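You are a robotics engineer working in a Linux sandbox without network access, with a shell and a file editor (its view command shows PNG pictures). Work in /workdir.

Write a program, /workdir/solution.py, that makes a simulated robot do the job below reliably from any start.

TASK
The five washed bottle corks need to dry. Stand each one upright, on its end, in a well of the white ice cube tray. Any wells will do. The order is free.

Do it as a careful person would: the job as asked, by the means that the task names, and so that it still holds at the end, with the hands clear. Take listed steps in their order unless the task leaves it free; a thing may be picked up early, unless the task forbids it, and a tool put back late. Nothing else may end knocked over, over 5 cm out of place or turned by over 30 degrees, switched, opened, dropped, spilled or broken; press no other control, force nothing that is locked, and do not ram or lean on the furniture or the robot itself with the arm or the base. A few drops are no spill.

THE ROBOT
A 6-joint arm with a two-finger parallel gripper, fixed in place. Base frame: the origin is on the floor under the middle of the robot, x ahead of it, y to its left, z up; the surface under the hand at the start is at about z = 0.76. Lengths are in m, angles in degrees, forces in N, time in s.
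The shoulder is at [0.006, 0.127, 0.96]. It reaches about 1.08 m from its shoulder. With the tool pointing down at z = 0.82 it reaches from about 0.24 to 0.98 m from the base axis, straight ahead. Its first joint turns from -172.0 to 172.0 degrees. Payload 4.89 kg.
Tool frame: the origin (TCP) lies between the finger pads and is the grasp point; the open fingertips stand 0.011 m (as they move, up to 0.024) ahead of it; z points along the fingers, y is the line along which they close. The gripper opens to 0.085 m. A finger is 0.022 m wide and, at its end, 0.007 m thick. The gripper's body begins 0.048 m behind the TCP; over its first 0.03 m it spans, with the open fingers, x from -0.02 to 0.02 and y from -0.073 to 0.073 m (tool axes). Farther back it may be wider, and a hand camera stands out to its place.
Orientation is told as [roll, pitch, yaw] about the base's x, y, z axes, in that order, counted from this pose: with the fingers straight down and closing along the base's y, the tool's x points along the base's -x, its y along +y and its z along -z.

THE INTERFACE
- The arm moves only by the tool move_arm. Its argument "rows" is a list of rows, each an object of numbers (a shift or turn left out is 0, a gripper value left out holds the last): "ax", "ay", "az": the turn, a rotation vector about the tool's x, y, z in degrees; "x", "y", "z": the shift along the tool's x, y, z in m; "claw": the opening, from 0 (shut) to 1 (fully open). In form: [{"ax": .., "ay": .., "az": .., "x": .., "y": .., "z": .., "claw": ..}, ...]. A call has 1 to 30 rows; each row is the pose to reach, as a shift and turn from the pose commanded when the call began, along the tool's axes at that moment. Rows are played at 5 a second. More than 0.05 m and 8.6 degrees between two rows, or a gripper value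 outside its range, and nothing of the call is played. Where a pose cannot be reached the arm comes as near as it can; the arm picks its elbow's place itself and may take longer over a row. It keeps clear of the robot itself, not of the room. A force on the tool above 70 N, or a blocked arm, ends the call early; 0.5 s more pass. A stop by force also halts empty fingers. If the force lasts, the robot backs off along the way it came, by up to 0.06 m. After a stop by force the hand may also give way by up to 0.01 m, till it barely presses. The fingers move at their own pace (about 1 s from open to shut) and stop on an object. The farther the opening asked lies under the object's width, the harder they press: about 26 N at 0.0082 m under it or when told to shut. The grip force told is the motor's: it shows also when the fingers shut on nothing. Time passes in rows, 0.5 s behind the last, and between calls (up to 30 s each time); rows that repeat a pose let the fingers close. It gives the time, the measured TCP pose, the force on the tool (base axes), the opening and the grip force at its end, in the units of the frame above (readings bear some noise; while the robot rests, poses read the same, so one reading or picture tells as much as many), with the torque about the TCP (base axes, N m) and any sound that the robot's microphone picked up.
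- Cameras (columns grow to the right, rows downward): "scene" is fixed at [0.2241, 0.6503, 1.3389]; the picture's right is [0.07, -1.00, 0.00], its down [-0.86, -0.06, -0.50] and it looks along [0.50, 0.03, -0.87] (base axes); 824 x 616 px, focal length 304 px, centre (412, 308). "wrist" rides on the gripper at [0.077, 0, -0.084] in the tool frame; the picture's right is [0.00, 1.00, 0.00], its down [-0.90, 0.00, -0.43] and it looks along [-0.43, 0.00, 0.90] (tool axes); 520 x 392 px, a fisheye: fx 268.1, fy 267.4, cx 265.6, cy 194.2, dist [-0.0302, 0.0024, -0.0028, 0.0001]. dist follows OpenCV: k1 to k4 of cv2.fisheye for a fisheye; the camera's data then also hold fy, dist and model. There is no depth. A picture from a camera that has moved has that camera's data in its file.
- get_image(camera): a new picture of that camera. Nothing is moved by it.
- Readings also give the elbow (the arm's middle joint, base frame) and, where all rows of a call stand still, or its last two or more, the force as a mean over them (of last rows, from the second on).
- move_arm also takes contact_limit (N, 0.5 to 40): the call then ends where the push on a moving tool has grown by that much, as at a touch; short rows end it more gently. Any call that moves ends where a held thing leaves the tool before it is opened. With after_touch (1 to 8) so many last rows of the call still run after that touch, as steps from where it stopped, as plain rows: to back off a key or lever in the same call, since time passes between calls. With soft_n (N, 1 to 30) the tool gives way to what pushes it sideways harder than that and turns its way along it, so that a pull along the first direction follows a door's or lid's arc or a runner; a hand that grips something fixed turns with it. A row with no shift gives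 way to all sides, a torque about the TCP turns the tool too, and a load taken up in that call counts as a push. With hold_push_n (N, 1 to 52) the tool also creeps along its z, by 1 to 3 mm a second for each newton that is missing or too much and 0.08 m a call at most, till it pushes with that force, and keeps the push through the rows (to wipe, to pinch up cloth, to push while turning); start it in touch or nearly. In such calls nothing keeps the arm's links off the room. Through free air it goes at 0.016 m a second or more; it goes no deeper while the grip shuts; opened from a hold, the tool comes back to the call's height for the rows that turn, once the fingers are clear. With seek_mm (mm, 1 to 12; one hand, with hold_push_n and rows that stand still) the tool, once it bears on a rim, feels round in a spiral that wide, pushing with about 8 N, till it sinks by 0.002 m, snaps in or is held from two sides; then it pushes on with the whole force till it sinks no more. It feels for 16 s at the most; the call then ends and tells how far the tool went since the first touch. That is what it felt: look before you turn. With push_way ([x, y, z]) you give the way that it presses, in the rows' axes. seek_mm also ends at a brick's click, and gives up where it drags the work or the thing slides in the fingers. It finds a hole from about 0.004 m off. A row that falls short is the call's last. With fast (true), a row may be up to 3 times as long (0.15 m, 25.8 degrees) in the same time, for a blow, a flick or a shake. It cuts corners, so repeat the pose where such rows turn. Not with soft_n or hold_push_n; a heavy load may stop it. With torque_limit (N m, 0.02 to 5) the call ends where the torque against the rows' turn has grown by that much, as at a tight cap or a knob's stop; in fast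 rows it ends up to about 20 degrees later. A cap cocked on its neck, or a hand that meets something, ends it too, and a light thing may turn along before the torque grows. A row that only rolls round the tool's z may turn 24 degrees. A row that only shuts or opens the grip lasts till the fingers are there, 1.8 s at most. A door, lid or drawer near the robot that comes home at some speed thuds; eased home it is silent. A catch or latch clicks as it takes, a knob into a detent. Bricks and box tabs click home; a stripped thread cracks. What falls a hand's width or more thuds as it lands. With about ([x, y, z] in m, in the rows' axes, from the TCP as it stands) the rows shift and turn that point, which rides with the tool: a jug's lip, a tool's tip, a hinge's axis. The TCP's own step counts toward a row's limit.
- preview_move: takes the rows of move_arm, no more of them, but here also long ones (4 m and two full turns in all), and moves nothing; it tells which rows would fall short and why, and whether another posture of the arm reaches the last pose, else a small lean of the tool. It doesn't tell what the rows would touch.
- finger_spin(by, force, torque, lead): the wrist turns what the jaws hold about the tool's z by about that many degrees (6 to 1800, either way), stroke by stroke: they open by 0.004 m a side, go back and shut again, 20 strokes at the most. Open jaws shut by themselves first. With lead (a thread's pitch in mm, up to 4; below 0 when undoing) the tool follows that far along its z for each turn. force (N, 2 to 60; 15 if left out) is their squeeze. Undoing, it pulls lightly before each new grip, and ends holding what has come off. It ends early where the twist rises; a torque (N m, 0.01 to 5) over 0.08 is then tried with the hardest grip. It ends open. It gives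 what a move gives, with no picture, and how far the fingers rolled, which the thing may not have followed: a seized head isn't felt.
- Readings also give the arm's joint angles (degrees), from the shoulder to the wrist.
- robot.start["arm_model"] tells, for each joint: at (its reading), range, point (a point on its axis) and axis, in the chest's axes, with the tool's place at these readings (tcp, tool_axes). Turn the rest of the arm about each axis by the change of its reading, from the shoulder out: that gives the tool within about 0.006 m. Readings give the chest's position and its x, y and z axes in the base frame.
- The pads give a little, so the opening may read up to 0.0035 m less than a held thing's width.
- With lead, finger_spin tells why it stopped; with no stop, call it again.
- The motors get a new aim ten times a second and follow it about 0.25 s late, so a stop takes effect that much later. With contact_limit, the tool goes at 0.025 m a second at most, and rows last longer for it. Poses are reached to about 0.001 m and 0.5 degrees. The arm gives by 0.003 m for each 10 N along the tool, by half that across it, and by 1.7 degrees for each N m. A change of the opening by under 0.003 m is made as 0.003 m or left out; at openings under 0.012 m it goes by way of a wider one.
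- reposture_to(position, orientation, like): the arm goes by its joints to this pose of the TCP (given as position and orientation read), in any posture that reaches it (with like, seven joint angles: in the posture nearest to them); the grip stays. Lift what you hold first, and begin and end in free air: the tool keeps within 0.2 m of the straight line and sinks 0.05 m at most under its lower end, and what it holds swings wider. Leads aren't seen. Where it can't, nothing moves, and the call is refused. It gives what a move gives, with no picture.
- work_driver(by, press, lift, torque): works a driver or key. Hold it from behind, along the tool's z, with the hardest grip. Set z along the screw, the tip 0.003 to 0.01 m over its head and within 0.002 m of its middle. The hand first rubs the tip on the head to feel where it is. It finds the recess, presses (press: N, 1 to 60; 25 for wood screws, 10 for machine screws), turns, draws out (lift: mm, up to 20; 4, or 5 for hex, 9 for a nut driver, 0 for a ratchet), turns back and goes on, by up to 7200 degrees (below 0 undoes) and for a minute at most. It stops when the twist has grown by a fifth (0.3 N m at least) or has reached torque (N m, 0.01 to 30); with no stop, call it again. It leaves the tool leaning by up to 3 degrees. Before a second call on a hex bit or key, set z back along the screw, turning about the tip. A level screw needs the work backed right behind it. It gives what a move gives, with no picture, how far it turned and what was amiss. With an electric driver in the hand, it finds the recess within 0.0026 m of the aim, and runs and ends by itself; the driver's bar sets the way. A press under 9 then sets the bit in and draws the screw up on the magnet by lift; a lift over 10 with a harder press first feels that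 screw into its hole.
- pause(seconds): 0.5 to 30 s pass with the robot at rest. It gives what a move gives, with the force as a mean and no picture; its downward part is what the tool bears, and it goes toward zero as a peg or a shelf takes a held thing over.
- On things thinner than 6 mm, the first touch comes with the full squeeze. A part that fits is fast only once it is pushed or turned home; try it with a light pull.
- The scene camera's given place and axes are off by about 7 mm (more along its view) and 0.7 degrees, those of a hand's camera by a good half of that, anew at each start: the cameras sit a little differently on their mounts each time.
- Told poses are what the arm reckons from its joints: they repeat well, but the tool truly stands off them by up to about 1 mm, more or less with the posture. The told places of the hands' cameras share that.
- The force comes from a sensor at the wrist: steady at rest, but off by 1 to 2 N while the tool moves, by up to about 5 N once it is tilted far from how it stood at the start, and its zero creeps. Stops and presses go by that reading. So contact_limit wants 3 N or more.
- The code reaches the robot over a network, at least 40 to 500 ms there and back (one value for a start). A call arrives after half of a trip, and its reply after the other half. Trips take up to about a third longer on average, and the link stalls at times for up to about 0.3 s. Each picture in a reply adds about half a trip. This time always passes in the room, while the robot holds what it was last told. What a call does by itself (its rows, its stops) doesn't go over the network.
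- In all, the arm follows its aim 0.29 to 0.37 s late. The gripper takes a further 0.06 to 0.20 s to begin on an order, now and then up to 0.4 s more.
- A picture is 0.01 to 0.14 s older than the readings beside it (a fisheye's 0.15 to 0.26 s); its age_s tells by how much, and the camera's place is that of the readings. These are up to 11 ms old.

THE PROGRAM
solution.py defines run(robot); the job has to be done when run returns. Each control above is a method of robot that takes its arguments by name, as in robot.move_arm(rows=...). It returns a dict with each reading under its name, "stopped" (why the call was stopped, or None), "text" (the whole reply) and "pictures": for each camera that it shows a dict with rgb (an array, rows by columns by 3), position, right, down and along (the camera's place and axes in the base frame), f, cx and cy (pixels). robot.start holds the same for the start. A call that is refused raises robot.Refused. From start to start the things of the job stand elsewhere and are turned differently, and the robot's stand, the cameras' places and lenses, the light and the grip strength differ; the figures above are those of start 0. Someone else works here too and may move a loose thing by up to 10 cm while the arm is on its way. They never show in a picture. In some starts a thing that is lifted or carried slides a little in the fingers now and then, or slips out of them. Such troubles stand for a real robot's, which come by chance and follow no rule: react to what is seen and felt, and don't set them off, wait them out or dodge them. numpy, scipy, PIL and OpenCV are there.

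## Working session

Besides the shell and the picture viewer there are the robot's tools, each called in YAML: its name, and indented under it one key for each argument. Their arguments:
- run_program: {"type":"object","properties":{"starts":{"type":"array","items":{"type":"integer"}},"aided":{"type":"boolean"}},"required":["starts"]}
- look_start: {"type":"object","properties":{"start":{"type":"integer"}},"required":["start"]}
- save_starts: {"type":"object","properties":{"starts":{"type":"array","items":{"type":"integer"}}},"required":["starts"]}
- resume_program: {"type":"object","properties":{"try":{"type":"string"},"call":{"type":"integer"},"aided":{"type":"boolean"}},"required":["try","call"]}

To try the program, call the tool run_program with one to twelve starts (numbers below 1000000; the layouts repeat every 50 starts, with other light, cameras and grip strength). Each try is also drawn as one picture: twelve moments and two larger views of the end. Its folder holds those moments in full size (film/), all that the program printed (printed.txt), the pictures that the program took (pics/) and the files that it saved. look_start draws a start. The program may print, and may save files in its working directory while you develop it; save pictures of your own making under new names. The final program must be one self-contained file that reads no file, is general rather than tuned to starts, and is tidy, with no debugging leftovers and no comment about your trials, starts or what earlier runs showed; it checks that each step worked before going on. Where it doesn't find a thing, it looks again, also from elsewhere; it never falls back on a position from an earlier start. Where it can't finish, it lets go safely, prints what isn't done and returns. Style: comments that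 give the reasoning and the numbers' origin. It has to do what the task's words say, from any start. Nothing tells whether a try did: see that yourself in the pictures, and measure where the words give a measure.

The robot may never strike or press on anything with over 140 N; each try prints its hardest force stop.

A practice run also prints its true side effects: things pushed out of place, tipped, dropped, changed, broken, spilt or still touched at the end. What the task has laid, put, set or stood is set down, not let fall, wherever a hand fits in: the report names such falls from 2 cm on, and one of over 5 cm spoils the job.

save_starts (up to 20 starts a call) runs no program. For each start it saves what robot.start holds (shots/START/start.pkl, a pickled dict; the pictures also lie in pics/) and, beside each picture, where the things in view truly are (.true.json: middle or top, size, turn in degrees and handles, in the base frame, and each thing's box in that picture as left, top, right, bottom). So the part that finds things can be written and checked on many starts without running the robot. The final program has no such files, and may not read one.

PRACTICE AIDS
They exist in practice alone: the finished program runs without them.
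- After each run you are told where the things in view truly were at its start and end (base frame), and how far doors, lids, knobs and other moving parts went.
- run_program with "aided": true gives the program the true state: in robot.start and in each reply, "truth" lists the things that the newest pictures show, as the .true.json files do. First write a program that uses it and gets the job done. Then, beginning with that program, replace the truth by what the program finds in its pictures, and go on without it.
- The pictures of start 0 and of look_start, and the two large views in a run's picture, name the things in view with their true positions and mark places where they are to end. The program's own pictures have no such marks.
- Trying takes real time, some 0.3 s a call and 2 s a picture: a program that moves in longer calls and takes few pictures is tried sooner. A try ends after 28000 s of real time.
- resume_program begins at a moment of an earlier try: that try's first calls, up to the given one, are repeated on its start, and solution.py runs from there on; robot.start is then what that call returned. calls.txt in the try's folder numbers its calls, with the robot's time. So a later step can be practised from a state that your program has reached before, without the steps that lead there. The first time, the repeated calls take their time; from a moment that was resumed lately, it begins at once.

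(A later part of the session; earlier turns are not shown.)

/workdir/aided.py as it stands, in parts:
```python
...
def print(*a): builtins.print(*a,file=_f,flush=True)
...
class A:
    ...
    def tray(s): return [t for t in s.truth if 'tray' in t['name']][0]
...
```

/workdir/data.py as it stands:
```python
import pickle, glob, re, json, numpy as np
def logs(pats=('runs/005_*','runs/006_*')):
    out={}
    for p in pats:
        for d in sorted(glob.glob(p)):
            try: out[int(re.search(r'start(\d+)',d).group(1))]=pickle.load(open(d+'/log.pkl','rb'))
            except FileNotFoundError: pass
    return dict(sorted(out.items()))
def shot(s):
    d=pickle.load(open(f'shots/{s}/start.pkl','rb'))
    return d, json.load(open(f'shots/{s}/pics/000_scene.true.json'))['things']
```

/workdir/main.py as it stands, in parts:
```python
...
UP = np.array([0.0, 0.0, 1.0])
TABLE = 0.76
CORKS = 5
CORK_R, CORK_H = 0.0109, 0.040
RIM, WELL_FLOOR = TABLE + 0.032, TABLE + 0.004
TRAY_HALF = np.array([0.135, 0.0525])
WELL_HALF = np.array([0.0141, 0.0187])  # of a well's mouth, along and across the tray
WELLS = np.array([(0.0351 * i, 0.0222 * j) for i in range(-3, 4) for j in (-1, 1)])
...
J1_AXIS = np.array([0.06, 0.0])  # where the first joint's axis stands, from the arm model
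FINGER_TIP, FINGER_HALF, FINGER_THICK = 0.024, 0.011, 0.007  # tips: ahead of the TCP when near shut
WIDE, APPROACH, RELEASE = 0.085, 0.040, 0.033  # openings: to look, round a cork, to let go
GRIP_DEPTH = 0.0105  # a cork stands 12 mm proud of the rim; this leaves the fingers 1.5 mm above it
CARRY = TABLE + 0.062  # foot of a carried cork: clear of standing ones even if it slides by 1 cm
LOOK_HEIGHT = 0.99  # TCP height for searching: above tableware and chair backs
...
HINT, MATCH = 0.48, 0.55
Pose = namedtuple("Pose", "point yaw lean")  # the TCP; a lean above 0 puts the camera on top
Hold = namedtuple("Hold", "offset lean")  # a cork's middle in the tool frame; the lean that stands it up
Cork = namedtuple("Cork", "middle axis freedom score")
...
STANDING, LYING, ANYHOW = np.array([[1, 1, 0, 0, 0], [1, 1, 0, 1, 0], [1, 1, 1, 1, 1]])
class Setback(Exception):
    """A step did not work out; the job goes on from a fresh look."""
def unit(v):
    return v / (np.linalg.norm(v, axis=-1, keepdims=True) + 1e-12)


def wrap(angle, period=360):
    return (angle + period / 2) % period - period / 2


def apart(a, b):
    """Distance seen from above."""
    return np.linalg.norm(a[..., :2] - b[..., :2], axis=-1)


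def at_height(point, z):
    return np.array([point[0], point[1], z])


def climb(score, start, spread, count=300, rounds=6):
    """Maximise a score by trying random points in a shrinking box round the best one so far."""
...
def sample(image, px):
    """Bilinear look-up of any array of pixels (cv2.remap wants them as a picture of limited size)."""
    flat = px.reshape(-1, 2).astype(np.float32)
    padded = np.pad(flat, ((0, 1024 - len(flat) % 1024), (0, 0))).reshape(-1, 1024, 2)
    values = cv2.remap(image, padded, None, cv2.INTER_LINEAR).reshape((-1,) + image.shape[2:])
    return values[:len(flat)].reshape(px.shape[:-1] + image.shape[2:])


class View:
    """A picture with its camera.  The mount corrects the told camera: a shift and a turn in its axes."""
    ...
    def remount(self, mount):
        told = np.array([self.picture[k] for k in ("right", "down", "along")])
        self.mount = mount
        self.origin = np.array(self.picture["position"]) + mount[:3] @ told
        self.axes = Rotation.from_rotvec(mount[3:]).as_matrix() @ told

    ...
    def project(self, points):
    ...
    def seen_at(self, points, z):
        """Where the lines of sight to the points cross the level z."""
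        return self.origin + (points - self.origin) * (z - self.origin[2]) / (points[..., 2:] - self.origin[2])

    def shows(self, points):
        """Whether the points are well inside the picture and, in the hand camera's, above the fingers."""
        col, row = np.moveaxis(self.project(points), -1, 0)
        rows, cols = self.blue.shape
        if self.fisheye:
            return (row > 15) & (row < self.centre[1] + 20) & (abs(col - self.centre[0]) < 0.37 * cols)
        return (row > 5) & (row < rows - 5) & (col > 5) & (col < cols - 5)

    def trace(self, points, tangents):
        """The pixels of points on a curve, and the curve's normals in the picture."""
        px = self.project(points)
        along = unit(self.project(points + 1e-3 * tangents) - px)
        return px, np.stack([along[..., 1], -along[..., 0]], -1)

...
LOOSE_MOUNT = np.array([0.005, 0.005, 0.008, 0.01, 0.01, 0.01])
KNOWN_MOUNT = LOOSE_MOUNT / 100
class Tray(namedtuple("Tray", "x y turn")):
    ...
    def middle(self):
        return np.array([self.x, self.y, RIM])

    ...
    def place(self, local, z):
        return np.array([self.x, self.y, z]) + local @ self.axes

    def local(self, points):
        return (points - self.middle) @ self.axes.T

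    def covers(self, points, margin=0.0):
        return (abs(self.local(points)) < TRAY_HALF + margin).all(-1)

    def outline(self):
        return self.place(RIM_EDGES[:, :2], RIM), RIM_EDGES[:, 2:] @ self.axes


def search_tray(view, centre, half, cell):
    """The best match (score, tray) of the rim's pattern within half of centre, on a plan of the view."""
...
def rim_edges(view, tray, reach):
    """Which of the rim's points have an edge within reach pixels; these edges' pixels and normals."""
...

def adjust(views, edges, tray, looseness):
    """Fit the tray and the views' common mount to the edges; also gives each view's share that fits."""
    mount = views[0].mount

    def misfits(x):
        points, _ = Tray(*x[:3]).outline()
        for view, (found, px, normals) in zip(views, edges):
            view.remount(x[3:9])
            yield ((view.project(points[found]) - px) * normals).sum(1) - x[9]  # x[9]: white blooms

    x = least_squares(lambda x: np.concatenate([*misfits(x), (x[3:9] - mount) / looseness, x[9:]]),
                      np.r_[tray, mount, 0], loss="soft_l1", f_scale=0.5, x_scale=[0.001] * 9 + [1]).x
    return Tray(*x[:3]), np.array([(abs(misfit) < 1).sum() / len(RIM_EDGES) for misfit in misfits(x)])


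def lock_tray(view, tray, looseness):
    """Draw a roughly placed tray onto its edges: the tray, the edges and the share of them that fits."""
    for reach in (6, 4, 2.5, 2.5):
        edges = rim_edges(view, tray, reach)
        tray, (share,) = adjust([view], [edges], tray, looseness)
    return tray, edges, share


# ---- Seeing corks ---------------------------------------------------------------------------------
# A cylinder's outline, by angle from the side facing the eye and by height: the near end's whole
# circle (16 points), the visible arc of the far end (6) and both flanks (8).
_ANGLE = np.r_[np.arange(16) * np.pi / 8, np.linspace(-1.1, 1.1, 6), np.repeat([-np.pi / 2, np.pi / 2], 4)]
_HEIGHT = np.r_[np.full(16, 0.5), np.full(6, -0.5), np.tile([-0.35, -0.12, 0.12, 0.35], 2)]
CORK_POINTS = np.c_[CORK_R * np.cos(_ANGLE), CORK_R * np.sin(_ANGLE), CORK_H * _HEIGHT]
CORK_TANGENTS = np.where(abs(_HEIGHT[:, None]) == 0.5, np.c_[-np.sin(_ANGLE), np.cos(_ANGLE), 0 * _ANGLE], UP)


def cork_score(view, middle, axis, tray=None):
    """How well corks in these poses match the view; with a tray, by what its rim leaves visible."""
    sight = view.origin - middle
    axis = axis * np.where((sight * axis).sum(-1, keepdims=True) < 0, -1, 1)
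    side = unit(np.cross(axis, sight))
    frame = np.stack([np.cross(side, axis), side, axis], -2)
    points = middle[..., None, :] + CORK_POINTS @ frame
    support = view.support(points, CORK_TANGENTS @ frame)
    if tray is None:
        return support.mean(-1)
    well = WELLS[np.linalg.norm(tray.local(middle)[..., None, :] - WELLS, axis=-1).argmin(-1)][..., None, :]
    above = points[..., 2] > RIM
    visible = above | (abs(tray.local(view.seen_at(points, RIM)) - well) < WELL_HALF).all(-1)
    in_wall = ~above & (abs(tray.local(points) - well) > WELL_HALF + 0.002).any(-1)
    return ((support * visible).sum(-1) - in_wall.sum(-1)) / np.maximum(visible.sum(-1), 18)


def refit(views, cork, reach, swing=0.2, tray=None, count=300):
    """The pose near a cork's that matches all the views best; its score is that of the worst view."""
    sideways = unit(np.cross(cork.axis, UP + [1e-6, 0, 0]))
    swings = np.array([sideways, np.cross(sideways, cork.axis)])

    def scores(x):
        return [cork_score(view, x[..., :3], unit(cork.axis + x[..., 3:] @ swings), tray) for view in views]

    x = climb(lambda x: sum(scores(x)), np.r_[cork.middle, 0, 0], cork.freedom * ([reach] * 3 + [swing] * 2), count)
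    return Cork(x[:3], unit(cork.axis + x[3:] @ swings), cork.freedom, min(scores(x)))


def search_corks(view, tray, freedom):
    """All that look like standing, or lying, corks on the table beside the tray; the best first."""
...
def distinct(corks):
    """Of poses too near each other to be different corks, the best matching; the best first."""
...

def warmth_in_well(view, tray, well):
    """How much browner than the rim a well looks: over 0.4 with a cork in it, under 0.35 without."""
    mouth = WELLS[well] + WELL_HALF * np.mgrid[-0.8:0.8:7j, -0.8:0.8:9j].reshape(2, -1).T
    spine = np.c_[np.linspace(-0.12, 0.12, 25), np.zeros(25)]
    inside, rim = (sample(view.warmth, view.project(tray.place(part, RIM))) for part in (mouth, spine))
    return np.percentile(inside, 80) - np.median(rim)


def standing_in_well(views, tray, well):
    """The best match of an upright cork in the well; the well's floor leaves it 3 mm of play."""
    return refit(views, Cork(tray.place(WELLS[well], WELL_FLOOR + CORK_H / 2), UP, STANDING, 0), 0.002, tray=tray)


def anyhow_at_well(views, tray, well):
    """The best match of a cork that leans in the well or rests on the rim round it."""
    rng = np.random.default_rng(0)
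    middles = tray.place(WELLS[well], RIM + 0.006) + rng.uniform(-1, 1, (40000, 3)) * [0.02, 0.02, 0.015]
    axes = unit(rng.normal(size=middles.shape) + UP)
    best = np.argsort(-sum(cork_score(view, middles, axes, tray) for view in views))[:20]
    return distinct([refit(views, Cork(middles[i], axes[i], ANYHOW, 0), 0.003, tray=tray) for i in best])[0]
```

```bash
cd /workdir && python - <<'EOF'
s=open('main.py').read()
old=s[s.index('    side = unit(np.cross(axis, sight))\n    frame'):s.index('def refit')]
new='''    side = np.cross(axis, unit(sight))
    # The flanks count by their length in the picture, so that ends and flanks balance from the side.
    weight = np.where(abs(_HEIGHT) == 0.5, 1, FL[0] + FL[1] * np.linalg.norm(side, axis=-1, keepdims=True) ** 2)
    frame = np.stack([np.cross(unit(side), axis), unit(side), axis], -2)
    points = middle[..., None, :] + CORK_POINTS @ frame
    support = view.support(points, CORK_TANGENTS @ frame)
    if tray is None:
        return (support * weight).sum(-1) / weight.sum(-1)
    well = WELLS[np.linalg.norm(tray.local(middle)[..., None, :] - WELLS, axis=-1).argmin(-1)][..., None, :]
    above = points[..., 2] > RIM
    weight = weight * (above | (abs(tray.local(view.seen_at(points, RIM)) - well) < WELL_HALF).all(-1))
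    in_wall = ~above & (abs(tray.local(points) - well) > WELL_HALF + 0.002).any(-1)
    return ((support * weight).sum(-1) - in_wall.sum(-1)) / np.maximum(weight.sum(-1), 18)


FL=[1,1.75]
'''
open('main.py','w').write(s.replace(old,new))
EOF
cat > u8.py <<'EOF'
import time,pickle,sys,main
from main import *; from data import *
M=pickle.load(open('my/mounts.pkl','rb'))
main.FL[:]=eval(sys.argv[1]); main.HINT=.4
pos=[];neg=[];lneg=[];rank=[]
for s,L in logs().items():
    for i in (0,1,4):
        tag,c,T,r=L[i]; v=View(c,M[s])
        t=[k for k in L[5][2] if 'tray' in k['name']][0]; tray=Tray(*t['centre'][:2],np.radians(t['yaw']))
        K=[np.array(k['centre']) for k in T if k['name']=='cork']
        F=search_corks(v,tray,STANDING)
        neg+=[f.score for f in F if min(apart(f.middle,k) for k in K)>.03 and apart(f.middle,v.origin)<.3]
        pos+=[max([f.score for f in F if apart(f.middle,k)<.01]+[0]) for k in K if v.shows(k) and apart(k,v.origin)<.25]
        if i==0: lneg+=[f.score for f in search_corks(v,tray,LYING) if min(apart(f.middle,k) for k in K)>.04 and apart(f.middle,v.origin)<.3]
print(sys.argv[1],'pos',len(pos),np.sort(pos)[:8].round(2),np.median(pos).round(2),'neg',np.sort(neg)[::-1][:8].round(2),'lyingneg',np.sort(lneg)[::-1][:8].round(2))
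for s in range(40):
    d,T=shot(s); v=View(d['pictures']['scene']); K=[np.array(k['centre']) for k in T if k['name']=='cork']
    t=[k for k in T if 'tray' in k['name']][0]; tray=Tray(*t['centre'][:2],np.radians(t['yaw']))
    F=search_corks(v,tray,STANDING); rank.append([min(apart(f.middle,k) for k in K)<.05 for f in F[:5]].count(True))
print('scene top5',sum(rank))
LL={100+s:L for s,L in logs(('runs/007_*',)).items()}
for s in (112,136):
    L=[l for l in LL[s] if l[0]=='lying'][:3]; t=[k for k in LL[s][0][2] if 'tray' in k['name']][0]; tray=Tray(*t['centre'][:2],np.radians(t['yaw']))
    for l in L: print('  ',[round(float(f.score),2) for f in search_corks(View(l[1],M[s]),tray,LYING)[:4]],end='')
print()
EOF
(python u8.py "[1,0]" & python u8.py "[1,1.75]"; wait)
```

```text
[1,0] pos 75 [0.61 0.64 0.65 0.66 0.68 0.69 0.69 0.69] 0.78 neg [0.59 0.56 0.56 0.54 0.54 0.53 0.53 0.53] lyingneg [0.79 0.78 0.76 0.72 0.72 0.72 0.7  0.69]
scene top5 180
   [0.76, 0.55, 0.53, 0.48]   [0.79, 0.52, 0.48, 0.47]   [0.76, 0.62, 0.59, 0.5]   [0.67, 0.63, 0.61, 0.59]   [0.84, 0.62, 0.56, 0.54]   [0.78, 0.62, 0.59, 0.57]
[1,1.75] pos 75 [0.61 0.64 0.65 0.66 0.67 0.68 0.68 0.69] 0.78 neg [0.6  0.59 0.55 0.54 0.53 0.53 0.53 0.53] lyingneg [0.8  0.76 0.75 0.73 0.71 0.71 0.7  0.69]
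scene top5 171
   [0.82, 0.55, 0.51, 0.45]   [0.84, 0.49, 0.46, 0.43]   [0.81, 0.57, 0.48, 0.42]   [0.73, 0.53, 0.53, 0.52]   [0.86, 0.56, 0.54, 0.51]   [0.83, 0.52, 0.49, 0.49]
```

```bash
cd /workdir && python - <<'EOF'
from data import *
D=[]
for s in range(40):
    d,T=shot(s); t=[k for k in T if 'tray' in k['name']][0]
    D.append(max(np.linalg.norm(np.array(k['centre'])-t['centre']) for k in T))
print(np.sort(D).round(2))
s=open('main.py').read()
s=s[:s.index('def adjust(')]+'''def adjust(views, edges, tray, looseness):
    """Fit the tray, and the mount that the views have in common, to the edges found in them."""
    mount = views[0].mount

    def misfit(x):
        points, _ = Tray(*x[:3]).outline()
        parts = [(x[3:9] - mount) / looseness, x[9:]]  # x[9]: how far white blooms into the dark
        for view, (found, px, normals) in zip(views, edges):
            view.remount(x[3:9])
            parts.append(((view.project(points[found]) - px) * normals).sum(1) - x[9])
        return np.concatenate(parts)

    x = least_squares(misfit, np.r_[tray, mount, 0], loss="soft_l1", f_scale=0.5, x_scale=[0.001] * 9 + [1]).x
    for view in views:
        view.remount(x[3:9])
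    return Tray(*x[:3])


def lock_tray(view, tray, looseness):
    """Draw a roughly placed tray onto its edges."""
    for reach in (6, 4, 2.5, 2.5):
        tray = adjust([view], [rim_edges(view, tray, reach)], tray, looseness)
    return tray


def tray_score(view, tray):
    """How well the rim matches the view, leaving out what is hidden or burnt out to white."""
    points, tangents = tray.outline()
    px, normals = view.trace(points, tangents)
    slope = sample(view.slope, px)
    match = (slope * normals).sum(1) / np.sqrt((slope ** 2).sum(1) + 0.015 ** 2)
    telling = view.shows(points) & (sample(view.blue, px - 2 * normals) < np.log(255))
    return match[telling].sum() / max(telling.sum(), len(points) / 3)


'''+s[s.index('# ---- Seeing corks'):]
old=s[s.index('    side = np.cross(axis, unit(sight))'):s.index('def refit')]
new='''    side = unit(np.cross(axis, sight))
    frame = np.stack([np.cross(side, axis), side, axis], -2)
    points = middle[..., None, :] + CORK_POINTS @ frame
    support = view.support(points, CORK_TANGENTS @ frame)
    # A lying cork's flanks weigh as much as its ends, so that parallel grain adds up to nothing.
    weight = np.where(_ON_END, 1, 22 / 8 - 14 / 8 * axis[..., 2:] ** 2)
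    if tray is None:
        return (support * weight).sum(-1) / weight.sum(-1)
    well = WELLS[np.linalg.norm(tray.local(middle)[..., None, :] - WELLS, axis=-1).argmin(-1)][..., None, :]
    above = points[..., 2] > RIM
    weight = weight * (above | (abs(tray.local(view.seen_at(points, RIM)) - well) < WELL_HALF).all(-1))
    in_wall = ~above & (abs(tray.local(points) - well) > WELL_HALF + 0.002).any(-1)
    return ((support * weight).sum(-1) - in_wall.sum(-1)) / np.maximum(weight.sum(-1), 18)


'''
s=s.replace(old,new)
s=s.replace('''CORK_TANGENTS = np.where(abs(_HEIGHT[:, None]) == 0.5,''','''_ON_END = abs(_HEIGHT) == 0.5
CORK_TANGENTS = np.where(_ON_END[:, None],''')
open('main.py','w').write(s)
EOF
cat > u9.py <<'EOF'
import time,pickle,sys,main
from main import *; from data import *
M=pickle.load(open('my/mounts.pkl','rb'))
LL={**logs(),**{100+s:L for s,L in logs(('runs/007_*',)).items()}}
o=[]
for s,L in LL.items():
    for i,(tag,c,T,r) in enumerate(L):
        if tag not in('over','calib','lying','placed') or (s<100 and i%4): continue
        t=[k for k in T if 'tray' in k['name']]
        if not t: continue
        t=t[0]; true=Tray(*t['centre'][:2],np.radians(t['yaw'])); v=View(c,M[s])
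        a=lock_tray(v,true,KNOWN_MOUNT); sa=tray_score(v,a)
        off=[tray_score(v,lock_tray(v,Tray(*true.place(np.array(d),0)[:2],true.turn),KNOWN_MOUNT)) for d in ([.0351,0],[-.0351,0],[0,.0444],[0,-.0444],[.05,.07])]
        e=(a.place(WELLS,0)-true.place(WELLS,0)); 
        o.append((s,i,sa,max(off[:2])-sa,max(off[2:4])-sa,off[4],np.linalg.norm(e,axis=1).max()*1e3))
o=np.array(o); np.set_printoptions(suppress=True,linewidth=150)
for ov in(0,1):
    f=o[(o[:,0]==129)==ov]; print(len(f)); print(np.percentile(f[:,2:],[0,5,50,95,100],axis=0).round(2))
EOF
python u9.py
```

```text
[0.28 0.3  0.3  0.33 0.33 0.33 0.33 0.33 0.34 0.35 0.36 0.36 0.36 0.37
 0.37 0.39 0.39 0.4  0.4  0.4  0.41 0.41 0.42 0.42 0.42 0.43 0.44 0.44
 0.46 0.46 0.47 0.47 0.48 0.49 0.49 0.51 0.52 0.53 0.55 0.67]
94
[[ 0.   -0.22 -0.56 -0.09  0.  ]
 [ 0.64 -0.13 -0.52 -0.07  0.7 ]
 [ 0.95 -0.04 -0.38  0.02  1.41]
 [ 0.99  0.   -0.08  0.09  2.32]
 [ 0.99  0.03  0.    0.15  3.12]]
13
[[ 0.38 -0.11 -0.6  -0.06  0.94]
 [ 0.51 -0.11 -0.53 -0.05  0.96]
 [ 0.79 -0.04 -0.39  0.01  1.16]
 [ 0.91  0.01 -0.24  0.07  1.46]
 [ 0.91  0.03 -0.21  0.08  1.47]]
```

```bash
cd /workdir && cat >> main.py <<'EOF'


# ---- The arm --------------------------------------------------------------------------------------
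def bearing(point):
    return np.degrees(np.arctan2(point[1] - J1_AXIS[1], point[0] - J1_AXIS[0]))


def heading(angle):
    return np.array([np.cos(np.radians(angle)), np.sin(np.radians(angle)), 0.0])


def tool_axes(yaw, lean):
    """The tool's axes as columns.  The fingers always close along a level line."""
    ahead, left = heading(yaw), heading(yaw + 90)
    c, s = np.cos(np.radians(lean)), np.sin(np.radians(lean))
    return np.array([s * UP - c * ahead, left, -s * ahead - c * UP]).T


def raised(pose, by):
    return pose._replace(point=pose.point + by * UP)


def posture(pose):
    """The span from shoulder to wrist, and the last joint's angle; the lengths are the arm model's."""
    axes = tool_axes(pose.yaw, pose.lean)
    wrist = pose.point - 0.242 * axes[:, 2] - [*J1_AXIS, 0.96]
    first = np.arctan2(wrist[1], wrist[0]) - np.arcsin(min(1, 0.134 / np.hypot(wrist[0], wrist[1])))
    hinge = heading(np.degrees(first) + 90)
    link = unit(np.cross(axes[:, 2], hinge))
    span = np.linalg.norm(wrist - 0.134 * hinge - 0.1 * link)
    return span, np.degrees(np.arctan2(link @ axes[:, 1], -link @ axes[:, 0]))


def reachable(pose):
    """With some room left: the arm is straight at a span of 0.817, the last joint ends at 175."""
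    span, roll = posture(pose)
    return 0.25 < span < 0.806 and abs(roll) < 168


def within_reach(pose):
    """The pose, drawn towards the robot if the arm is too short for it."""
    while posture(pose)[0] > 0.81 and apart(pose.point, J1_AXIS) > 0.4:
        pose = pose._replace(point=pose.point - 0.001 * heading(bearing(pose.point)))
    return pose


def look_pose(spot, yaw, height):
    """The fingers point at the spot from that height; at a far one they lean out."""
    lean = -np.clip(130 * (apart(spot, J1_AXIS) - 0.8), 0, 35) * np.cos(np.radians(yaw - bearing(spot)))
    along = tool_axes(yaw, lean)[:, 2]
    pose = within_reach(Pose(spot + along * (height - spot[2]) / along[2], yaw, lean))
    roll = posture(pose)[1]
    return pose._replace(yaw=yaw + roll - np.clip(roll, -165, 165))


class Arm:
    def __init__(self, robot):
        self.robot, self.reading = robot, robot.start
        self.opening = WIDE  # as last ordered

    @property
    def axes(self):
        return Rotation.from_euler("xyz", self.reading["orientation"], degrees=True).as_matrix() @ np.diag([-1, 1, -1])

    @property
    def pose(self):
        _, pitch, yaw = self.reading["orientation"]
        return Pose(np.array(self.reading["position"]), yaw, pitch)

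    @property
    def holding(self):
        """Shut on something as thick as a cork (22 to 23 mm, less what the pads give)."""
        return self.opening == 0 and 0.018 < self.reading["gripper_width"] < 0.025

    def _path(self, goal, step):
        """Poses along the straight way to the goal, easing in and out."""
        start = self.pose
        # Of the two ways round, turn the one that keeps the last joint within its range.
        turn = wrap(goal.yaw - start.yaw)
        allowed = wrap(bearing(goal.point) - bearing(start.point)) - posture(goal)[1] + posture(start)[1]
        turn += 360 * round((allowed - turn) / 360)
        line = np.linspace([*start.point, start.yaw, start.lean], [*goal.point, start.yaw + turn, goal.lean], 61)
        line[:, :3] = [within_reach(Pose(q[:3], *q[3:])).point for q in line]
        change = np.diff(line, axis=0)
        rows = np.maximum(np.linalg.norm(change[:, :3], axis=1) / step, np.linalg.norm(change[:, 3:], axis=1) / 8)
        rows = np.r_[0, np.cumsum(rows + 1e-9)]
        # Easing peaks at 1.5 times the mean pace.  Two more rows let the arm settle for a sharp picture.
        t = np.r_[np.linspace(0, 1, int(1.5 * rows[-1]) + 2)[1:], 1, 1]
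        path = np.array([np.interp(t * t * (3 - 2 * t) * rows[-1], rows, column) for column in line.T]).T
        return [(q[:3], tool_axes(*q[3:])) for q in path]

    def move(self, goal, step=0.04, feel=False):
        """Go straight to the goal.  With feel, creep, stop at a touch and tell whether there was one."""
        path = self._path(goal, 0.004 if feel else step)
        options = {"contact_limit": 3} if feel else {}
        point, axes, held = self.pose.point, self.axes, self.holding
        while path:
            part, path = path[:30], path[30:]
            steps = [np.r_[axes.T @ (p - point), Rotation.from_matrix(axes.T @ a).as_rotvec(degrees=True)] for p, a in part]
            rows = [dict(zip(("x", "y", "z", "ax", "ay", "az"), s.tolist()), claw=self.opening / WIDE) for s in steps]
            self.reading = self.robot.move_arm(rows=rows, **options)
            point, axes = part[-1]
            if held and not self.holding:
                raise Setback("the cork slipped out of the fingers")
            if self.reading["stopped"]:
                if feel:
                    return True
                raise Setback(f"the arm was stopped: {self.reading['stopped']}")
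            if not path and np.linalg.norm(self.pose.point - point) > 0.008:
                raise Setback("the arm fell short of its goal")
        return False

    def travel(self, goal, opening):
        """Go up, across and down, with the fingertips at least 0.9 high: over anything on a table."""
        height = max(self.pose.point[2], goal.point[2], 0.925)
        if apart(self.pose.point, goal.point) < 0.05 and abs(wrap(goal.yaw - self.pose.yaw)) < 20:
            height = 0
        if self.pose.point[2] < height - 0.01:
            self.move(raised(self.pose, height - self.pose.point[2]))
        self.opening = opening
        if goal.point[2] < height - 0.01:
            self.move(raised(goal, height - goal.point[2]))
        self.move(goal)

    def grip(self, opening):
        self.opening = opening
        self.reading = self.robot.move_arm(rows=[{"claw": opening / WIDE}] * 2)


# ---- Choosing grips and wells ---------------------------------------------------------------------
Grip = namedtuple("Grip", "hold yaw tilt")  # tilt: of the cork, towards the yaw
Place = namedtuple("Place", "cost foot yaw well")  # well is None for a place on the table


def hold_for(lean, tilt, depth):
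    """The hold from a grip with that lean, reaching that far below the top of a cork with that tilt."""
    # A leaning finger gets most pad onto a standing cork with its lower corner on the cork's axis.
    standing = np.cos(np.radians(tilt))
    shift = np.clip(lean / 40, -1, 1) * standing
    depth -= FINGER_HALF * abs(np.sin(np.radians(lean))) * (1 - abs(shift)) * standing
    axis = UP @ tool_axes(0, lean - tilt)
    return Hold(np.array([-FINGER_HALF * shift, 0, FINGER_TIP]) - (CORK_H / 2 - depth) * axis, lean - tilt)


def pose_for(hold, middle, yaw, tilt=0):
    """The hand's pose that has the held cork's middle there."""
    return Pose(middle - tool_axes(yaw, hold.lean + tilt) @ hold.offset, yaw, hold.lean + tilt)


def standing_pose(hold, foot, yaw):
    return pose_for(hold, foot + CORK_H / 2 * UP, yaw)


def possible_grips(cork):
    """Yields (cost, hold, tilt, yaws).  A shallow grip is a last resort, for where the tray is in the way."""
    if abs(cork.axis[2]) > np.cos(np.radians(8)):
        for lean in (0, 15, 25, 35, 45):  # leaning gains reach
            for cost, depth in ((0, GRIP_DEPTH), (2, 0.006)):
                yield cost, hold_for(lean, 0, depth), 0, range(0, 360, 10)
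        return
    # A fallen cork is turned up by the hand, which can lean from -40 to 50 and stay off the table.
    for axis in (cork.axis, -cork.axis):
        yaw, tilt = np.degrees([np.arctan2(axis[1], axis[0]), np.arccos(axis[2])])
        for yaw, tilt in ((yaw, tilt), (yaw + 180, -tilt)):
            for lean in range(-40, 51, 10):
                if -41 < lean - tilt < 51:
                    for depth in (0.016, 0.013, 0.010, 0.008, 0.006):
                        yield 0.02 / depth, hold_for(lean, tilt, depth), tilt, [yaw]


def block(x, y, z):
    """Points through a box, a centimetre apart at most."""
    sides = [np.linspace(low, high, int((high - low) / 0.01) + 2) for low, high in (x, y, z)]
    return np.stack(np.meshgrid(*sides), -1).reshape(-1, 3)


FINGER = block((-FINGER_HALF, FINGER_HALF), (0, FINGER_THICK), (-0.014, FINGER_TIP))
BODY = np.vstack([block((-0.02, 0.02), (-0.06, 0.06), (-0.05, -0.02)),  # with the fingers' links
                  block((-0.04, 0.04), (-0.04, 0.04), (-0.10, -0.09)),
                  block((0.06, 0.095), (-0.015, 0.015), (-0.10, -0.07))])  # the camera


def clearance(pose, opening, tray, corks):
    """The least room between the hand and the table, the tray and these corks."""
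    finger = FINGER + [0, opening / 2, 0]
    points = pose.point + np.vstack([finger, finger * [1, -1, 1], BODY]) @ tool_axes(pose.yaw, pose.lean).T
    if points[:, 2].min() < TABLE + 0.001:
        return 0
    points = points[points[:, 2] < TABLE + 0.08]
    room = [np.linalg.norm(np.maximum(abs(tray.local(points[points[:, 2] < RIM + 0.001])) - TRAY_HALF, 0), axis=1)]
    for cork in corks:
        away = points - cork.middle
        along = np.clip(away @ cork.axis, -CORK_H / 2, CORK_H / 2)
        room.append(np.linalg.norm(away - np.outer(along, cork.axis), axis=1) - CORK_R)
    return np.concatenate(room).min(initial=1)


def strain(pose, opening, tray, corks):
    """The cost of working in a pose: for little room and for leaning; infinite where it can't be done."""
    if not (reachable(pose) and reachable(raised(pose, 0.07))):
        return np.inf
    room = clearance(pose, opening, tray, corks)
    if room < 0.002:
        return np.inf
    # A leaning wrist comes low, so it should be on the robot's side, where the way is known to be free.
    astray = max(0, abs(wrap(pose.yaw + 180 * (pose.lean > 0) - bearing(pose.point))) - 50)
    return 4 * max(0, 1 - room / 0.008) ** 2 + abs(pose.lean) / 15 * (1 + astray / 60)


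# ---- The job --------------------------------------------------------------------------------------
class Job:
    def __init__(self, robot):
        self.robot, self.arm = robot, Arm(robot)
        self.mount = np.zeros(6)
        self.tray = None
        self.filled = set()  # wells with an upright cork
        self.barred = set()  # wells that something else is in, or over
        self.others = []  # corks seen round the one being taken
        self.leads = []  # spots where a cork is thought to be
        self.vacated = []  # spots of table that a cork was taken from
        self.hold = None
        self.unsure = False  # whether the tray needs a look
        self.setbacks = 0

    # -- Looking
    def picture(self, camera="wrist"):
        picture = self.robot.get_image(camera=camera)["pictures"][camera]
        return View(picture, self.mount) if camera == "wrist" else View(picture)

    def look(self, spot, yaw, height=LOOK_HEIGHT):
        self.arm.travel(look_pose(spot, yaw, height), WIDE)
        return self.picture()

    @property
    def variation(self):
        """A turn that differs after each setback, so that glare or a hidden side doesn't recur."""
        return wrap(37 * self.setbacks, 60)

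    def sweep(self, centre):
        """Spots that cover the arm's reach round a centre, the nearest first."""
        spots = [at_height(J1_AXIS + r * heading(bearing(centre) + a)[:2], TABLE + CORK_H / 2)
                 for r in (0.36, 0.56, 0.76, 0.96) for a in np.degrees(np.arange(-4, 5) * 0.28 / r) if abs(a) < 75]
        return sorted((s for s in spots if apart(s, centre) < 0.75), key=lambda s: apart(s, centre))

    # -- The tray
    def find_tray(self):
        """Look from above where the scene camera has the tray, then all over, and calibrate on it."""
        _, guess = search_tray(self.picture("scene"), (0.3, 0), 0.8, 0.004)
        for spot in [guess.middle] + self.sweep(self.arm.pose.point):
            score, tray = search_tray(self.look(spot, bearing(spot) + self.variation), spot, 0.25, 0.003)
            if score > 0.22 and self.calibrate(tray):
                return
        raise Setback("the tray was not found")

    def calibrate(self, tray):
        """Views from four sides agree on the tray's place only with the camera's true mount."""
        views, edges, alone = [], [], []
        for turn, height in ((90, 0.95), (0, 0.9), (-90, 0.9), (-160, 0.92)):
            view = self.look(tray.middle, bearing(tray.middle) + turn + self.variation / 2, height)
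            matches = []
            for ahead in (-0.012, 0, 0.012):  # an error along the view scales the pattern
                view.remount(np.array([0, 0, ahead, 0, 0, 0]))
                matches.append((*search_tray(view, tray.middle, 0.06, 0.002), view.mount))
            _, found, mount = max(matches, key=lambda match: match[0])
            view.remount(mount)
            tray = lock_tray(view, found._replace(turn=tray.turn + wrap(found.turn - tray.turn, np.pi)), LOOSE_MOUNT)
            alone.append(tray_score(view, tray))
            if alone[-1] < 0.35:
                return False
            views.append(view)
            edges.append(rim_edges(view, tray, 2.5))
        views[0].remount(np.zeros(6))
        tray = adjust(views, edges, tray, LOOSE_MOUNT)
        if any(tray_score(view, tray) < 0.85 * score for view, score in zip(views, alone)):
            raise Setback("the views of the tray disagree")
        self.tray, self.mount = tray, views[0].mount
        return True

    def track_tray(self, view):
        """Update the tray's place, also if it has been moved; whether it was seen."""
        _, found = search_tray(view, self.tray.middle, 0.13, 0.003)
        found = found._replace(turn=self.tray.turn + wrap(found.turn - self.tray.turn, np.pi))
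        stayed, moved = (lock_tray(view, tray, KNOWN_MOUNT) for tray in (self.tray, found))
        # With an end hidden, the pattern matches about as well a well further on: don't jump for that.
        tray = moved if tray_score(view, moved) > tray_score(view, stayed) + 0.08 else stayed
        if tray_score(view, tray) < 0.35:
            return False
        self.tray = tray
        return True

    def check_tray(self):
        """See which wells hold an upright cork.  Gives the views, and any corks in or on the tray that aren't."""
        for _ in range(3):
            before = self.tray
            across = bearing(before.middle) + wrap(np.degrees(before.turn) + 90 - bearing(before.middle), 180)
            views = [self.look(before.middle - 0.03 * -heading(yaw), yaw, 0.93) for yaw in (across - 25, across + 25)]
            if not self.track_tray(views[1]):
                self.find_tray()
            elif apart(before.middle, self.tray.middle) < 0.02 and tray_score(views[0], self.tray) > 0.35:
                break
        else:
            raise Setback("the tray was not seen well")
        filled, amiss = {}, []
        for well in range(len(WELLS)):
            upright = standing_in_well(views, self.tray, well)
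            warmth = max(warmth_in_well(view, self.tray, well) for view in views)
            if upright.score > 0.65 and warmth > 0.25:
                filled[well] = upright
            elif warmth > 0.3 or well in self.filled:
                cork = anyhow_at_well(views, self.tray, well)
                if upright.score > max(0.4, cork.score - 0.1):
                    filled[well] = upright
                elif cork.score > 0.45 and max(warmth_of_cork(view, self.tray, cork) for view in views) > 0.3:
                    amiss.append(cork)
        amiss = [cork for cork in distinct(amiss) if all(apart(cork.middle, c.middle) > 0.02 for c in filled.values())]
        self.filled, self.unsure = set(filled), bool(amiss)
        self.barred = {well for well, spot in enumerate(self.tray.place(WELLS, RIM))
                       if any(apart(spot, cork.middle) < 0.04 for cork in amiss)}
        return views, amiss

    def in_wells(self):
        return [Cork(self.tray.place(WELLS[well], WELL_FLOOR + CORK_H / 2), UP, STANDING, 1) for well in self.filled]

    # -- Finding corks
    def inspect(self, spot):
        """Two views of a spot, and the corks on which both agree; what is higher or lower shifts between them."""
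        views = [self.look(spot, bearing(spot) + turn + self.variation) for turn in (-30, 30)]
        if views[1].shows(self.tray.middle):
            self.track_tray(views[1])
        seen = distinct(search_corks(views[1], self.tray, STANDING) + search_corks(views[1], self.tray, LYING))
        corks = [refit(views, cork, 0.002, count=60) for cork in seen]
        corks = distinct([cork for cork in corks if cork.score > (MATCH if cork.freedom is STANDING else MATCH + 0.08)])
        # A good match in the newer view alone is out of the other's sight, or has just been moved there.
        doubtful = [cork for cork in seen if cork.freedom is STANDING and cork.score > MATCH + 0.1]
        self.leads = [lead for lead in self.leads if apart(lead, spot) > 0.08]
        return views, corks, doubtful

    def find_cork(self):
        """The views of the next cork on the table and those corks, it first; None if none is to be found."""
        def scene_hints():
            return [cork.middle for cork in search_corks(self.picture("scene"), self.tray, STANDING)[:6]]

        sources, queue, visited = [scene_hints, lambda: self.sweep(self.tray.middle)], [], []
        while self.leads or queue or sources:
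            if not self.leads and not queue:
                queue = sources.pop(0)()
                continue
            spot = (self.leads or queue).pop(0)
            if sum(apart(spot, old) < 0.04 for old in visited) >= 2 or apart(spot, J1_AXIS) < 0.26:
                continue
            visited.append(spot)
            views, corks, doubtful = self.inspect(spot)
            corks.sort(key=lambda cork: apart(cork.middle, spot))
            # Only a cork in the middle of the views has all its surroundings in sight.
            centred = bool(corks) and apart(corks[0].middle, spot) < 0.07
            for cork in (corks + doubtful)[centred:]:
                known = self.leads + [corks[0].middle] * centred
                if all(apart(cork.middle, lead) > 0.03 for lead in known):
                    self.leads.append(cork.middle)
            if centred:
                return views, corks
        return None

    # -- Planning
    def best_place(self, hold, wells, spots=()):
        """The cheapest way to stand a held cork in one of the wells, else on one of the spots of table."""
        corks = self.in_wells() + self.others
        places = [Place(np.inf, None, 0, None)]
        for well in wells:
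            foot = self.tray.place(WELLS[well], WELL_FLOOR)
            crowding = sum(apart(foot, cork.middle) < 0.05 for cork in corks)
            for skew in range(0, 360, 15):
                # Fingers that close along the tray centre the cork the way in which a well is narrowest.
                yaw = np.degrees(self.tray.turn) + 90 + skew
                pose = standing_pose(hold, foot, yaw)
                cost = abs(wrap(skew, 180)) / 90 + 0.3 * crowding + abs(posture(pose)[1]) / 1000
                if cost < min(place.cost for place in places):
                    places.append(Place(cost + strain(pose, RELEASE, self.tray, corks), foot, yaw, well))
        for spot in spots:
            if not self.tray.covers(spot, 0.02) and all(apart(spot, cork.middle) > 0.04 for cork in corks):
                foot = at_height(spot, TABLE)
                for yaw in range(0, 360, 15):
                    cost = 5 + 3 * apart(spot, self.arm.pose.point)
                    places.append(Place(cost + strain(standing_pose(hold, foot, yaw), RELEASE, self.tray, corks), foot, yaw, None))
        return min(places, key=lambda place: place.cost)

    def free_wells(self):
        """The nearest to the robot first."""
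        wells = set(range(len(WELLS))) - self.filled - self.barred
        return sorted(wells, key=lambda well: apart(self.tray.place(WELLS[well], RIM), J1_AXIS))

    def best_grip(self, cork):
        """The grip that is easiest both to take and to set down."""
        corks = self.in_wells() + self.others
        spots = [] if cork.freedom is STANDING else self.vacated + [cork.middle]
        rng = np.random.default_rng(self.setbacks)
        best_cost, best = np.inf, None
        for cost, hold, tilt, yaws in possible_grips(cork):
            poses = [pose_for(hold, cork.middle, yaw, tilt) for yaw in yaws]
            costs = cost + np.array([strain(pose, APPROACH, self.tray, corks) for pose in poses])
            if costs.min() >= best_cost:
                continue
            place = self.best_place(hold, self.free_wells(), spots)
            if place.cost == np.inf:
                continue
            # Turning little on the way keeps the carry short; after setbacks, other sides get a chance.
            roll = posture(standing_pose(hold, place.foot, place.yaw))[1]
            costs += [place.cost + abs(posture(pose)[1] - roll) / 360 for pose in poses]
            costs += 0.2 * min(self.setbacks, 3) * rng.random(len(poses))
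            if costs.min() < best_cost:
                best_cost, best = costs.min(), Grip(hold, yaws[costs.argmin()], tilt)
        if best is None:
            raise Setback("the hand cannot get at a cork")
        return best

    # -- Handling
    def pick(self, cork, views):
        hold, yaw, tilt = self.best_grip(cork)
        self.leads.insert(0, cork.middle)
        tray = self.tray if cork.freedom is ANYHOW else None
        # Two looks on the way down sharpen the aim, and show whether the cork is still there.
        for height in (0.07, 0.025):
            self.arm.travel(raised(pose_for(hold, cork.middle, yaw, tilt), height), APPROACH)
            views = views + [self.picture()]
            cork = refit(views[-3:], cork, 0.002, swing=0.05, tray=tray)
            if cork_score(views[-1], cork.middle, cork.axis, tray) < MATCH - 0.1:
                raise Setback("a cork is not where it was")
        if self.arm.move(pose_for(hold, cork.middle, yaw, tilt), feel=True):
            raise Setback("the fingers touched something beside a cork")
        self.arm.grip(0)
        if not self.arm.holding:
            raise Setback("the fingers did not close on a cork")
        self.hold = hold
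        if cork.freedom is not ANYHOW:
            self.vacated.insert(0, cork.middle)
        self.arm.move(pose_for(hold, at_height(cork.middle, CARRY + CORK_H / 2), yaw, tilt), step=0.02)
        self.leads.pop(0)

    def see_hold(self, view):
        """Update how the cork sits in the fingers, in case it has slid or swung."""
        point, axes = self.arm.pose.point, self.arm.axes
        frame = np.array([np.cross(axes[:, 1], UP), axes[:, 1], UP])
        expected = point + axes @ self.hold.offset

        def score(x):
            # One view hardly tells a shift along its line of sight; a cork slides down more than sideways.
            axis = np.sin(x[..., 3:]) * frame[0] + np.cos(x[..., 3:]) * UP
            return cork_score(view, expected + x[..., :3] @ frame, axis) - 25 * abs(x[..., 0]) - 0.5 * abs(x[..., 3])

        x = climb(score, np.zeros(4), [0.004, 0.001, 0.008, 0.2], count=1500)
        if score(x) > max(0.4, score(x * [0, 1, 0, 0]) + 0.1):
            self.hold = Hold(self.hold.offset + (x[0] * frame[0] + x[2] * UP) @ axes, self.hold.lean - np.degrees(x[3]))

    def lower(self, foot, yaw):
        """Lower the held cork until it touches; whether it then stands at the foot's height."""
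        self.arm.move(standing_pose(self.hold, at_height(foot, TABLE + 0.05), yaw), step=0.02)
        touched = self.arm.move(standing_pose(self.hold, foot - 0.006 * UP, yaw), feel=True)
        # It may have slid a little since the last look; a rim would stop it 28 mm early.
        return touched and self.arm.pose.point[2] < standing_pose(self.hold, foot, yaw).point[2] + 0.01

    def let_go(self):
        self.arm.grip(max(RELEASE, min(WIDE, self.arm.reading["gripper_width"] + 0.01)))
        self.arm.move(raised(self.arm.pose, 0.07), step=0.02)

    def deliver(self, spots):
        """Carry the held cork to a well, or to one of the spots if its hold doesn't suit a well, and stand it there."""
        place = None
        for _ in range(6):
            place = place or self.best_place(self.hold, self.free_wells(), spots)
            if place.cost == np.inf:
                break
            _, foot, yaw, well = place
            self.arm.move(standing_pose(self.hold, at_height(foot, CARRY), yaw))
            view, lean = self.picture(), self.hold.lean
            self.see_hold(view)
            if well is not None:
                if not self.track_tray(view):
                    break
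                foot = self.tray.place(WELLS[well], WELL_FLOOR)
            if apart(foot, place.foot) > 0.006 or abs(self.hold.lean - lean) > 5:
                place = None
            elif self.lower(foot, yaw):
                self.let_go()
                return self.verify(foot, well)
            else:
                self.arm.move(standing_pose(self.hold, at_height(foot, CARRY), yaw), step=0.02)
                self.barred.add(well)
                place = None
        raise Setback("no well would take the cork")

    def verify(self, foot, well):
        if well is None:
            self.leads.insert(0, foot + CORK_H / 2 * UP)
            return
        self.filled.add(well)
        if standing_in_well([self.picture()], self.tray, well).score < MATCH + 0.1:
            self.unsure = True

    def back_off(self):
        """After a setback: stand a held cork back on the table, open and rise."""
        if self.arm.opening == 0:
            self.leads.insert(0, at_height(self.arm.pose.point + FINGER_TIP * self.arm.axes[:, 2], TABLE + CORK_H / 2))
            self.unsure |= self.tray.covers(self.leads[0], 0.1)
        if self.arm.holding:
            place = self.best_place(self.hold, [], self.vacated)
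            foot, yaw = (place.foot, place.yaw) if place.cost < np.inf else (at_height(self.leads[0], TABLE), self.arm.pose.yaw)
            self.leads[0], self.unsure = foot + CORK_H / 2 * UP, True
            self.arm.move(standing_pose(self.hold, at_height(foot, CARRY), yaw))
            self.lower(foot, yaw)
        self.let_go()

    def step(self):
        """Deal with one cork; False once there is nothing left that can be done."""
        if self.tray is None:
            self.find_tray()
        found, checked = None, self.unsure or len(self.filled) >= CORKS
        if checked:
            views, amiss = self.check_tray()
            if len(self.filled) >= CORKS:
                return False
            found = amiss and (views, amiss)
        found = found or self.find_cork()
        if not found:
            self.unsure = True
            return not checked
        views, (cork, *self.others) = found
        self.pick(cork, views)
        self.barred.clear()
        self.deliver([] if cork.freedom is STANDING else self.vacated)
        return True

    def run(self):
        tidy = True
        for _ in range(30):
            try:
                if not tidy:
                    self.back_off()
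                    tidy = True
                if self.setbacks > 12 or not self.step():
                    break
            except (Setback, self.robot.Refused) as setback:
                print(f"Setback: {setback}.")
                self.setbacks += 1
                tidy = False
        if len(self.filled) >= CORKS:
            print("All five corks stand upright in wells of the tray.")
        else:
            print(f"Not done: only {len(self.filled)} of the {CORKS} corks stand in wells of the tray.")


def run(robot):
    Job(robot).run()
EOF
python - <<'EOF'
s=open('/workdir/main.py').read()
old=s[s.index('def warmth_in_well'):s.index('def standing_in_well')]
new='''def warmth(view, tray, points):
    """How much browner than the tray's rim the points look: cork by over 0.4, an empty well by under 0.35."""
    spine = tray.place(np.c_[np.linspace(-0.12, 0.12, 25), np.zeros(25)], RIM)
    return sample(view.warmth, view.project(points)) - np.median(sample(view.warmth, view.project(spine)))


def warmth_in_well(view, tray, well):
    mouth = WELLS[well] + WELL_HALF * np.mgrid[-0.8:0.8:7j, -0.8:0.8:9j].reshape(2, -1).T
    return np.percentile(warmth(view, tray, tray.place(mouth, RIM)), 80)


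def warmth_of_cork(view, tray, cork):
    return np.median(warmth(view, tray, cork.middle + np.outer(np.linspace(-0.4, 0.4, 9) * CORK_H, cork.axis)))


'''
open('/workdir/main.py','w').write(s.replace(old,new))
EOF
cat > devtail.py <<'EOF'


# ======== development harness ========
import builtins, traceback, time as _time
_f = open('trace.txt', 'w')
def T(*a): builtins.print(*a, file=_f, flush=True)
def print(*a): builtins.print(*a); T('##', *a)
def _s(x):
    if isinstance(x, View): return 'V%d' % x.picture.get('n', -1)
    if isinstance(x, Cork): return 'C(%s t%.0f %s %.2f)' % (_s(x.middle), np.degrees(np.arccos(min(1, abs(x.axis[2])))), 'SLA'[int(x.freedom.sum() > 2) + int(x.freedom.sum() > 3)], x.score)
    if isinstance(x, np.ndarray): return '[' + ' '.join('%.4f' % v for v in x.ravel()[:6]) + ']'
    if isinstance(x, (list, tuple, set)): return '(' + ', '.join(_s(v) for v in x) + ')'
    if isinstance(x, float): return '%.3f' % x
    return str(x)
def _wrap(owner, name, args=True, extra=None):
    fn = owner[name] if isinstance(owner, dict) else getattr(owner, name)
    def g(*a, **k):
        t0 = _time.process_time(); r = fn(*a, **k)
        T(name, _s([x for x in a if not isinstance(x, (Job, Tray))]) if args else '', '->', _s(r), extra(*a) if extra else '', '%.1fs' % (_time.process_time() - t0))
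        return r
    if isinstance(owner, dict): owner[name] = g
    else: setattr(owner, name, g)
for _n in ('inspect', 'best_grip', 'lower', 'verify'): _wrap(Job, _n)
_wrap(Job, 'calibrate', extra=lambda j, t: (_s(j.tray), _s(j.mount)))
_wrap(Job, 'track_tray', extra=lambda j, v: (_s(j.tray), '%.2f' % tray_score(v, j.tray)))
_wrap(Job, 'see_hold', extra=lambda j, v: _s(j.hold))
_wrap(Job, 'check_tray', extra=lambda j: j.filled)
_siw = standing_in_well
def standing_in_well(views, tray, well):
    r = _siw(views, tray, well); w = [warmth_in_well(v, tray, well) for v in views]
    if r.score > .4 or max(w) > .3: T('  well', well, _s(views), _s(r), np.round(w, 2), np.round([cork_score(v, r.middle, UP, tray) for v in views], 2))
    return r
_wrap(globals(), 'anyhow_at_well')
_rf = refit
def refit(views, cork, reach, **k):
    r = _rf(views, cork, reach, **k)
    if k.get('swing') == 0.05: T('  close', _s(views), _s(r), '%.2f' % cork_score(views[-1], r.middle, r.axis, k.get('tray')))
    return r
class _Proxy:
    def __init__(s, robot): s.r = robot; s.start = robot.start; s.Refused = robot.Refused; s.n = 0; s.known = ''; s.job = None; s.calls = 0
    def truth(s, r):
        if 'truth' in r:
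            t = ' '.join('%s%s/%s' % (k['name'][0], k['centre'], k['tilt'] if k['name'] == 'cork' else k['yaw']) for k in r['truth']).replace(', ', ' ')
            if t != s.known: T('    TRUE', t)
            s.known = t
    def get_image(s, camera):
        r = s.r.get_image(camera=camera); s.n += 1; s.calls += 1; r['pictures'][camera]['n'] = s.n; T('  pic', s.n, camera); s.truth(r); return r
    def move_arm(s, **k):
        r = s.r.move_arm(**k); s.calls += 1
        T('  mv#%d' % s.calls, len(k['rows']), 't%.0f' % r['time'], r['position'], r['orientation'], 'j6', r['joint angles'][-1], 'w', r['gripper_width'], 'F', r['ft_force'] if 'contact_limit' in k else '', r['stopped'] or '',
          [l for l in r['text'].split('\n') if 'short' in l or 'sound' in l or 'heard' in l] or '')
        return r
HOOKS = []
def run(robot):
    p = _Proxy(robot); j = p.job = Job(p)
    for h in HOOKS: h(p, j)
    try: j.run()
    except Exception: print(traceback.format_exc())
EOF
cat main.py devtail.py > solution.py; python -c "import solution"; rm -f trace.txt
```

```text
(no output)
```

run_program:
  starts: [0,29]
  aided: true

```text
start 0: the program ran to its end; ended at 47 s after 23 calls; force stops 0; side effects: none; picture: runs/008_start0/film.png
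truly, at the start (base frame, m): cork middle [0.791, 0.547, 0.78], turned -138.0 degrees; ice cube tray middle [0.284, 0.653, 0.776], turned -36.0 degrees; cork middle [0.49, 0.6, 0.78], turned 62.0 degrees; cork middle [0.665, 0.375, 0.78], turned -6.0 degrees; cork middle [0.567, 0.578, 0.78], turned -71.0 degrees; cork middle [0.373, 0.453, 0.78], turned 138.0 degrees
truly, at the end (base frame, m): cork middle [0.791, 0.547, 0.78], turned -138.0 degrees; ice cube tray middle [0.284, 0.653, 0.776], turned -36.0 degrees; cork middle [0.49, 0.6, 0.78], turned 62.0 degrees; cork middle [0.665, 0.375, 0.78], turned -6.0 degrees; cork middle [0.567, 0.578, 0.78], turned -71.0 degrees; cork middle [0.373, 0.453, 0.78], turned 138.0 degrees; cider cup middle [0.773, 0.84, 0.789], turned -127.0 degrees
Traceback (most recent call last):
  File "solution.py", line 977, in run
    try: j.run()
         ~~~~~^^
  File "solution.py", line 907, in run
    if self.setbacks > 12 or not self.step():
                                 ~~~~~~~~~^^
  File "solution.py", line 890, in step
    found = found or self.find_cork()
                     ~~~~~~~~~~~~~~^^
  File "solution.py", line 724, in find_cork
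    for cork in (corks + doubtful)[centred:]:
                ~~~~~~~~~~~~~~~~~~^^^^^^^^^^
TypeError: slice indices must be integers or None or have an __index__ method

start 29: the program ran to its end; ended at 49 s after 23 calls; force stops 0; side effects: none; picture: runs/008_start29/film.png
truly, at the start (base frame, m): cork middle [0.761, 0.446, 0.78], turned -116.0 degrees; ice cube tray middle [0.419, 0.586, 0.776], turned 4.0 degrees; cork middle [0.668, 0.446, 0.78], turned 114.0 degrees; cork middle [0.68, 0.581, 0.78], turned 47.0 degrees; cork middle [0.271, 0.372, 0.78], turned 98.0 degrees; cork middle [0.473, 0.412, 0.78], turned 163.0 degrees
truly, at the end (base frame, m): cork middle [0.761, 0.446, 0.78], turned -116.0 degrees; ice cube tray middle [0.419, 0.586, 0.776], turned 4.0 degrees; cork middle [0.668, 0.446, 0.78], turned 114.0 degrees; cork middle [0.68, 0.581, 0.78], turned 47.0 degrees; cork middle [0.271, 0.372, 0.78], turned 98.0 degrees; cork middle [0.473, 0.412, 0.78], turned 163.0 degrees
Traceback (most recent call last):
  File "solution.py", line 977, in run
    try: j.run()
         ~~~~~^^
  File "solution.py", line 907, in run
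    if self.setbacks > 12 or not self.step():
                                 ~~~~~~~~~^^
  File "solution.py", line 890, in step
    found = found or self.find_cork()
                     ~~~~~~~~~~~~~~^^
  File "solution.py", line 724, in find_cork
    for cork in (corks + doubtful)[centred:]:
                ~~~~~~~~~~~~~~~~~~^^^^^^^^^^
TypeError: slice indices must be integers or None or have an __index__ method
```

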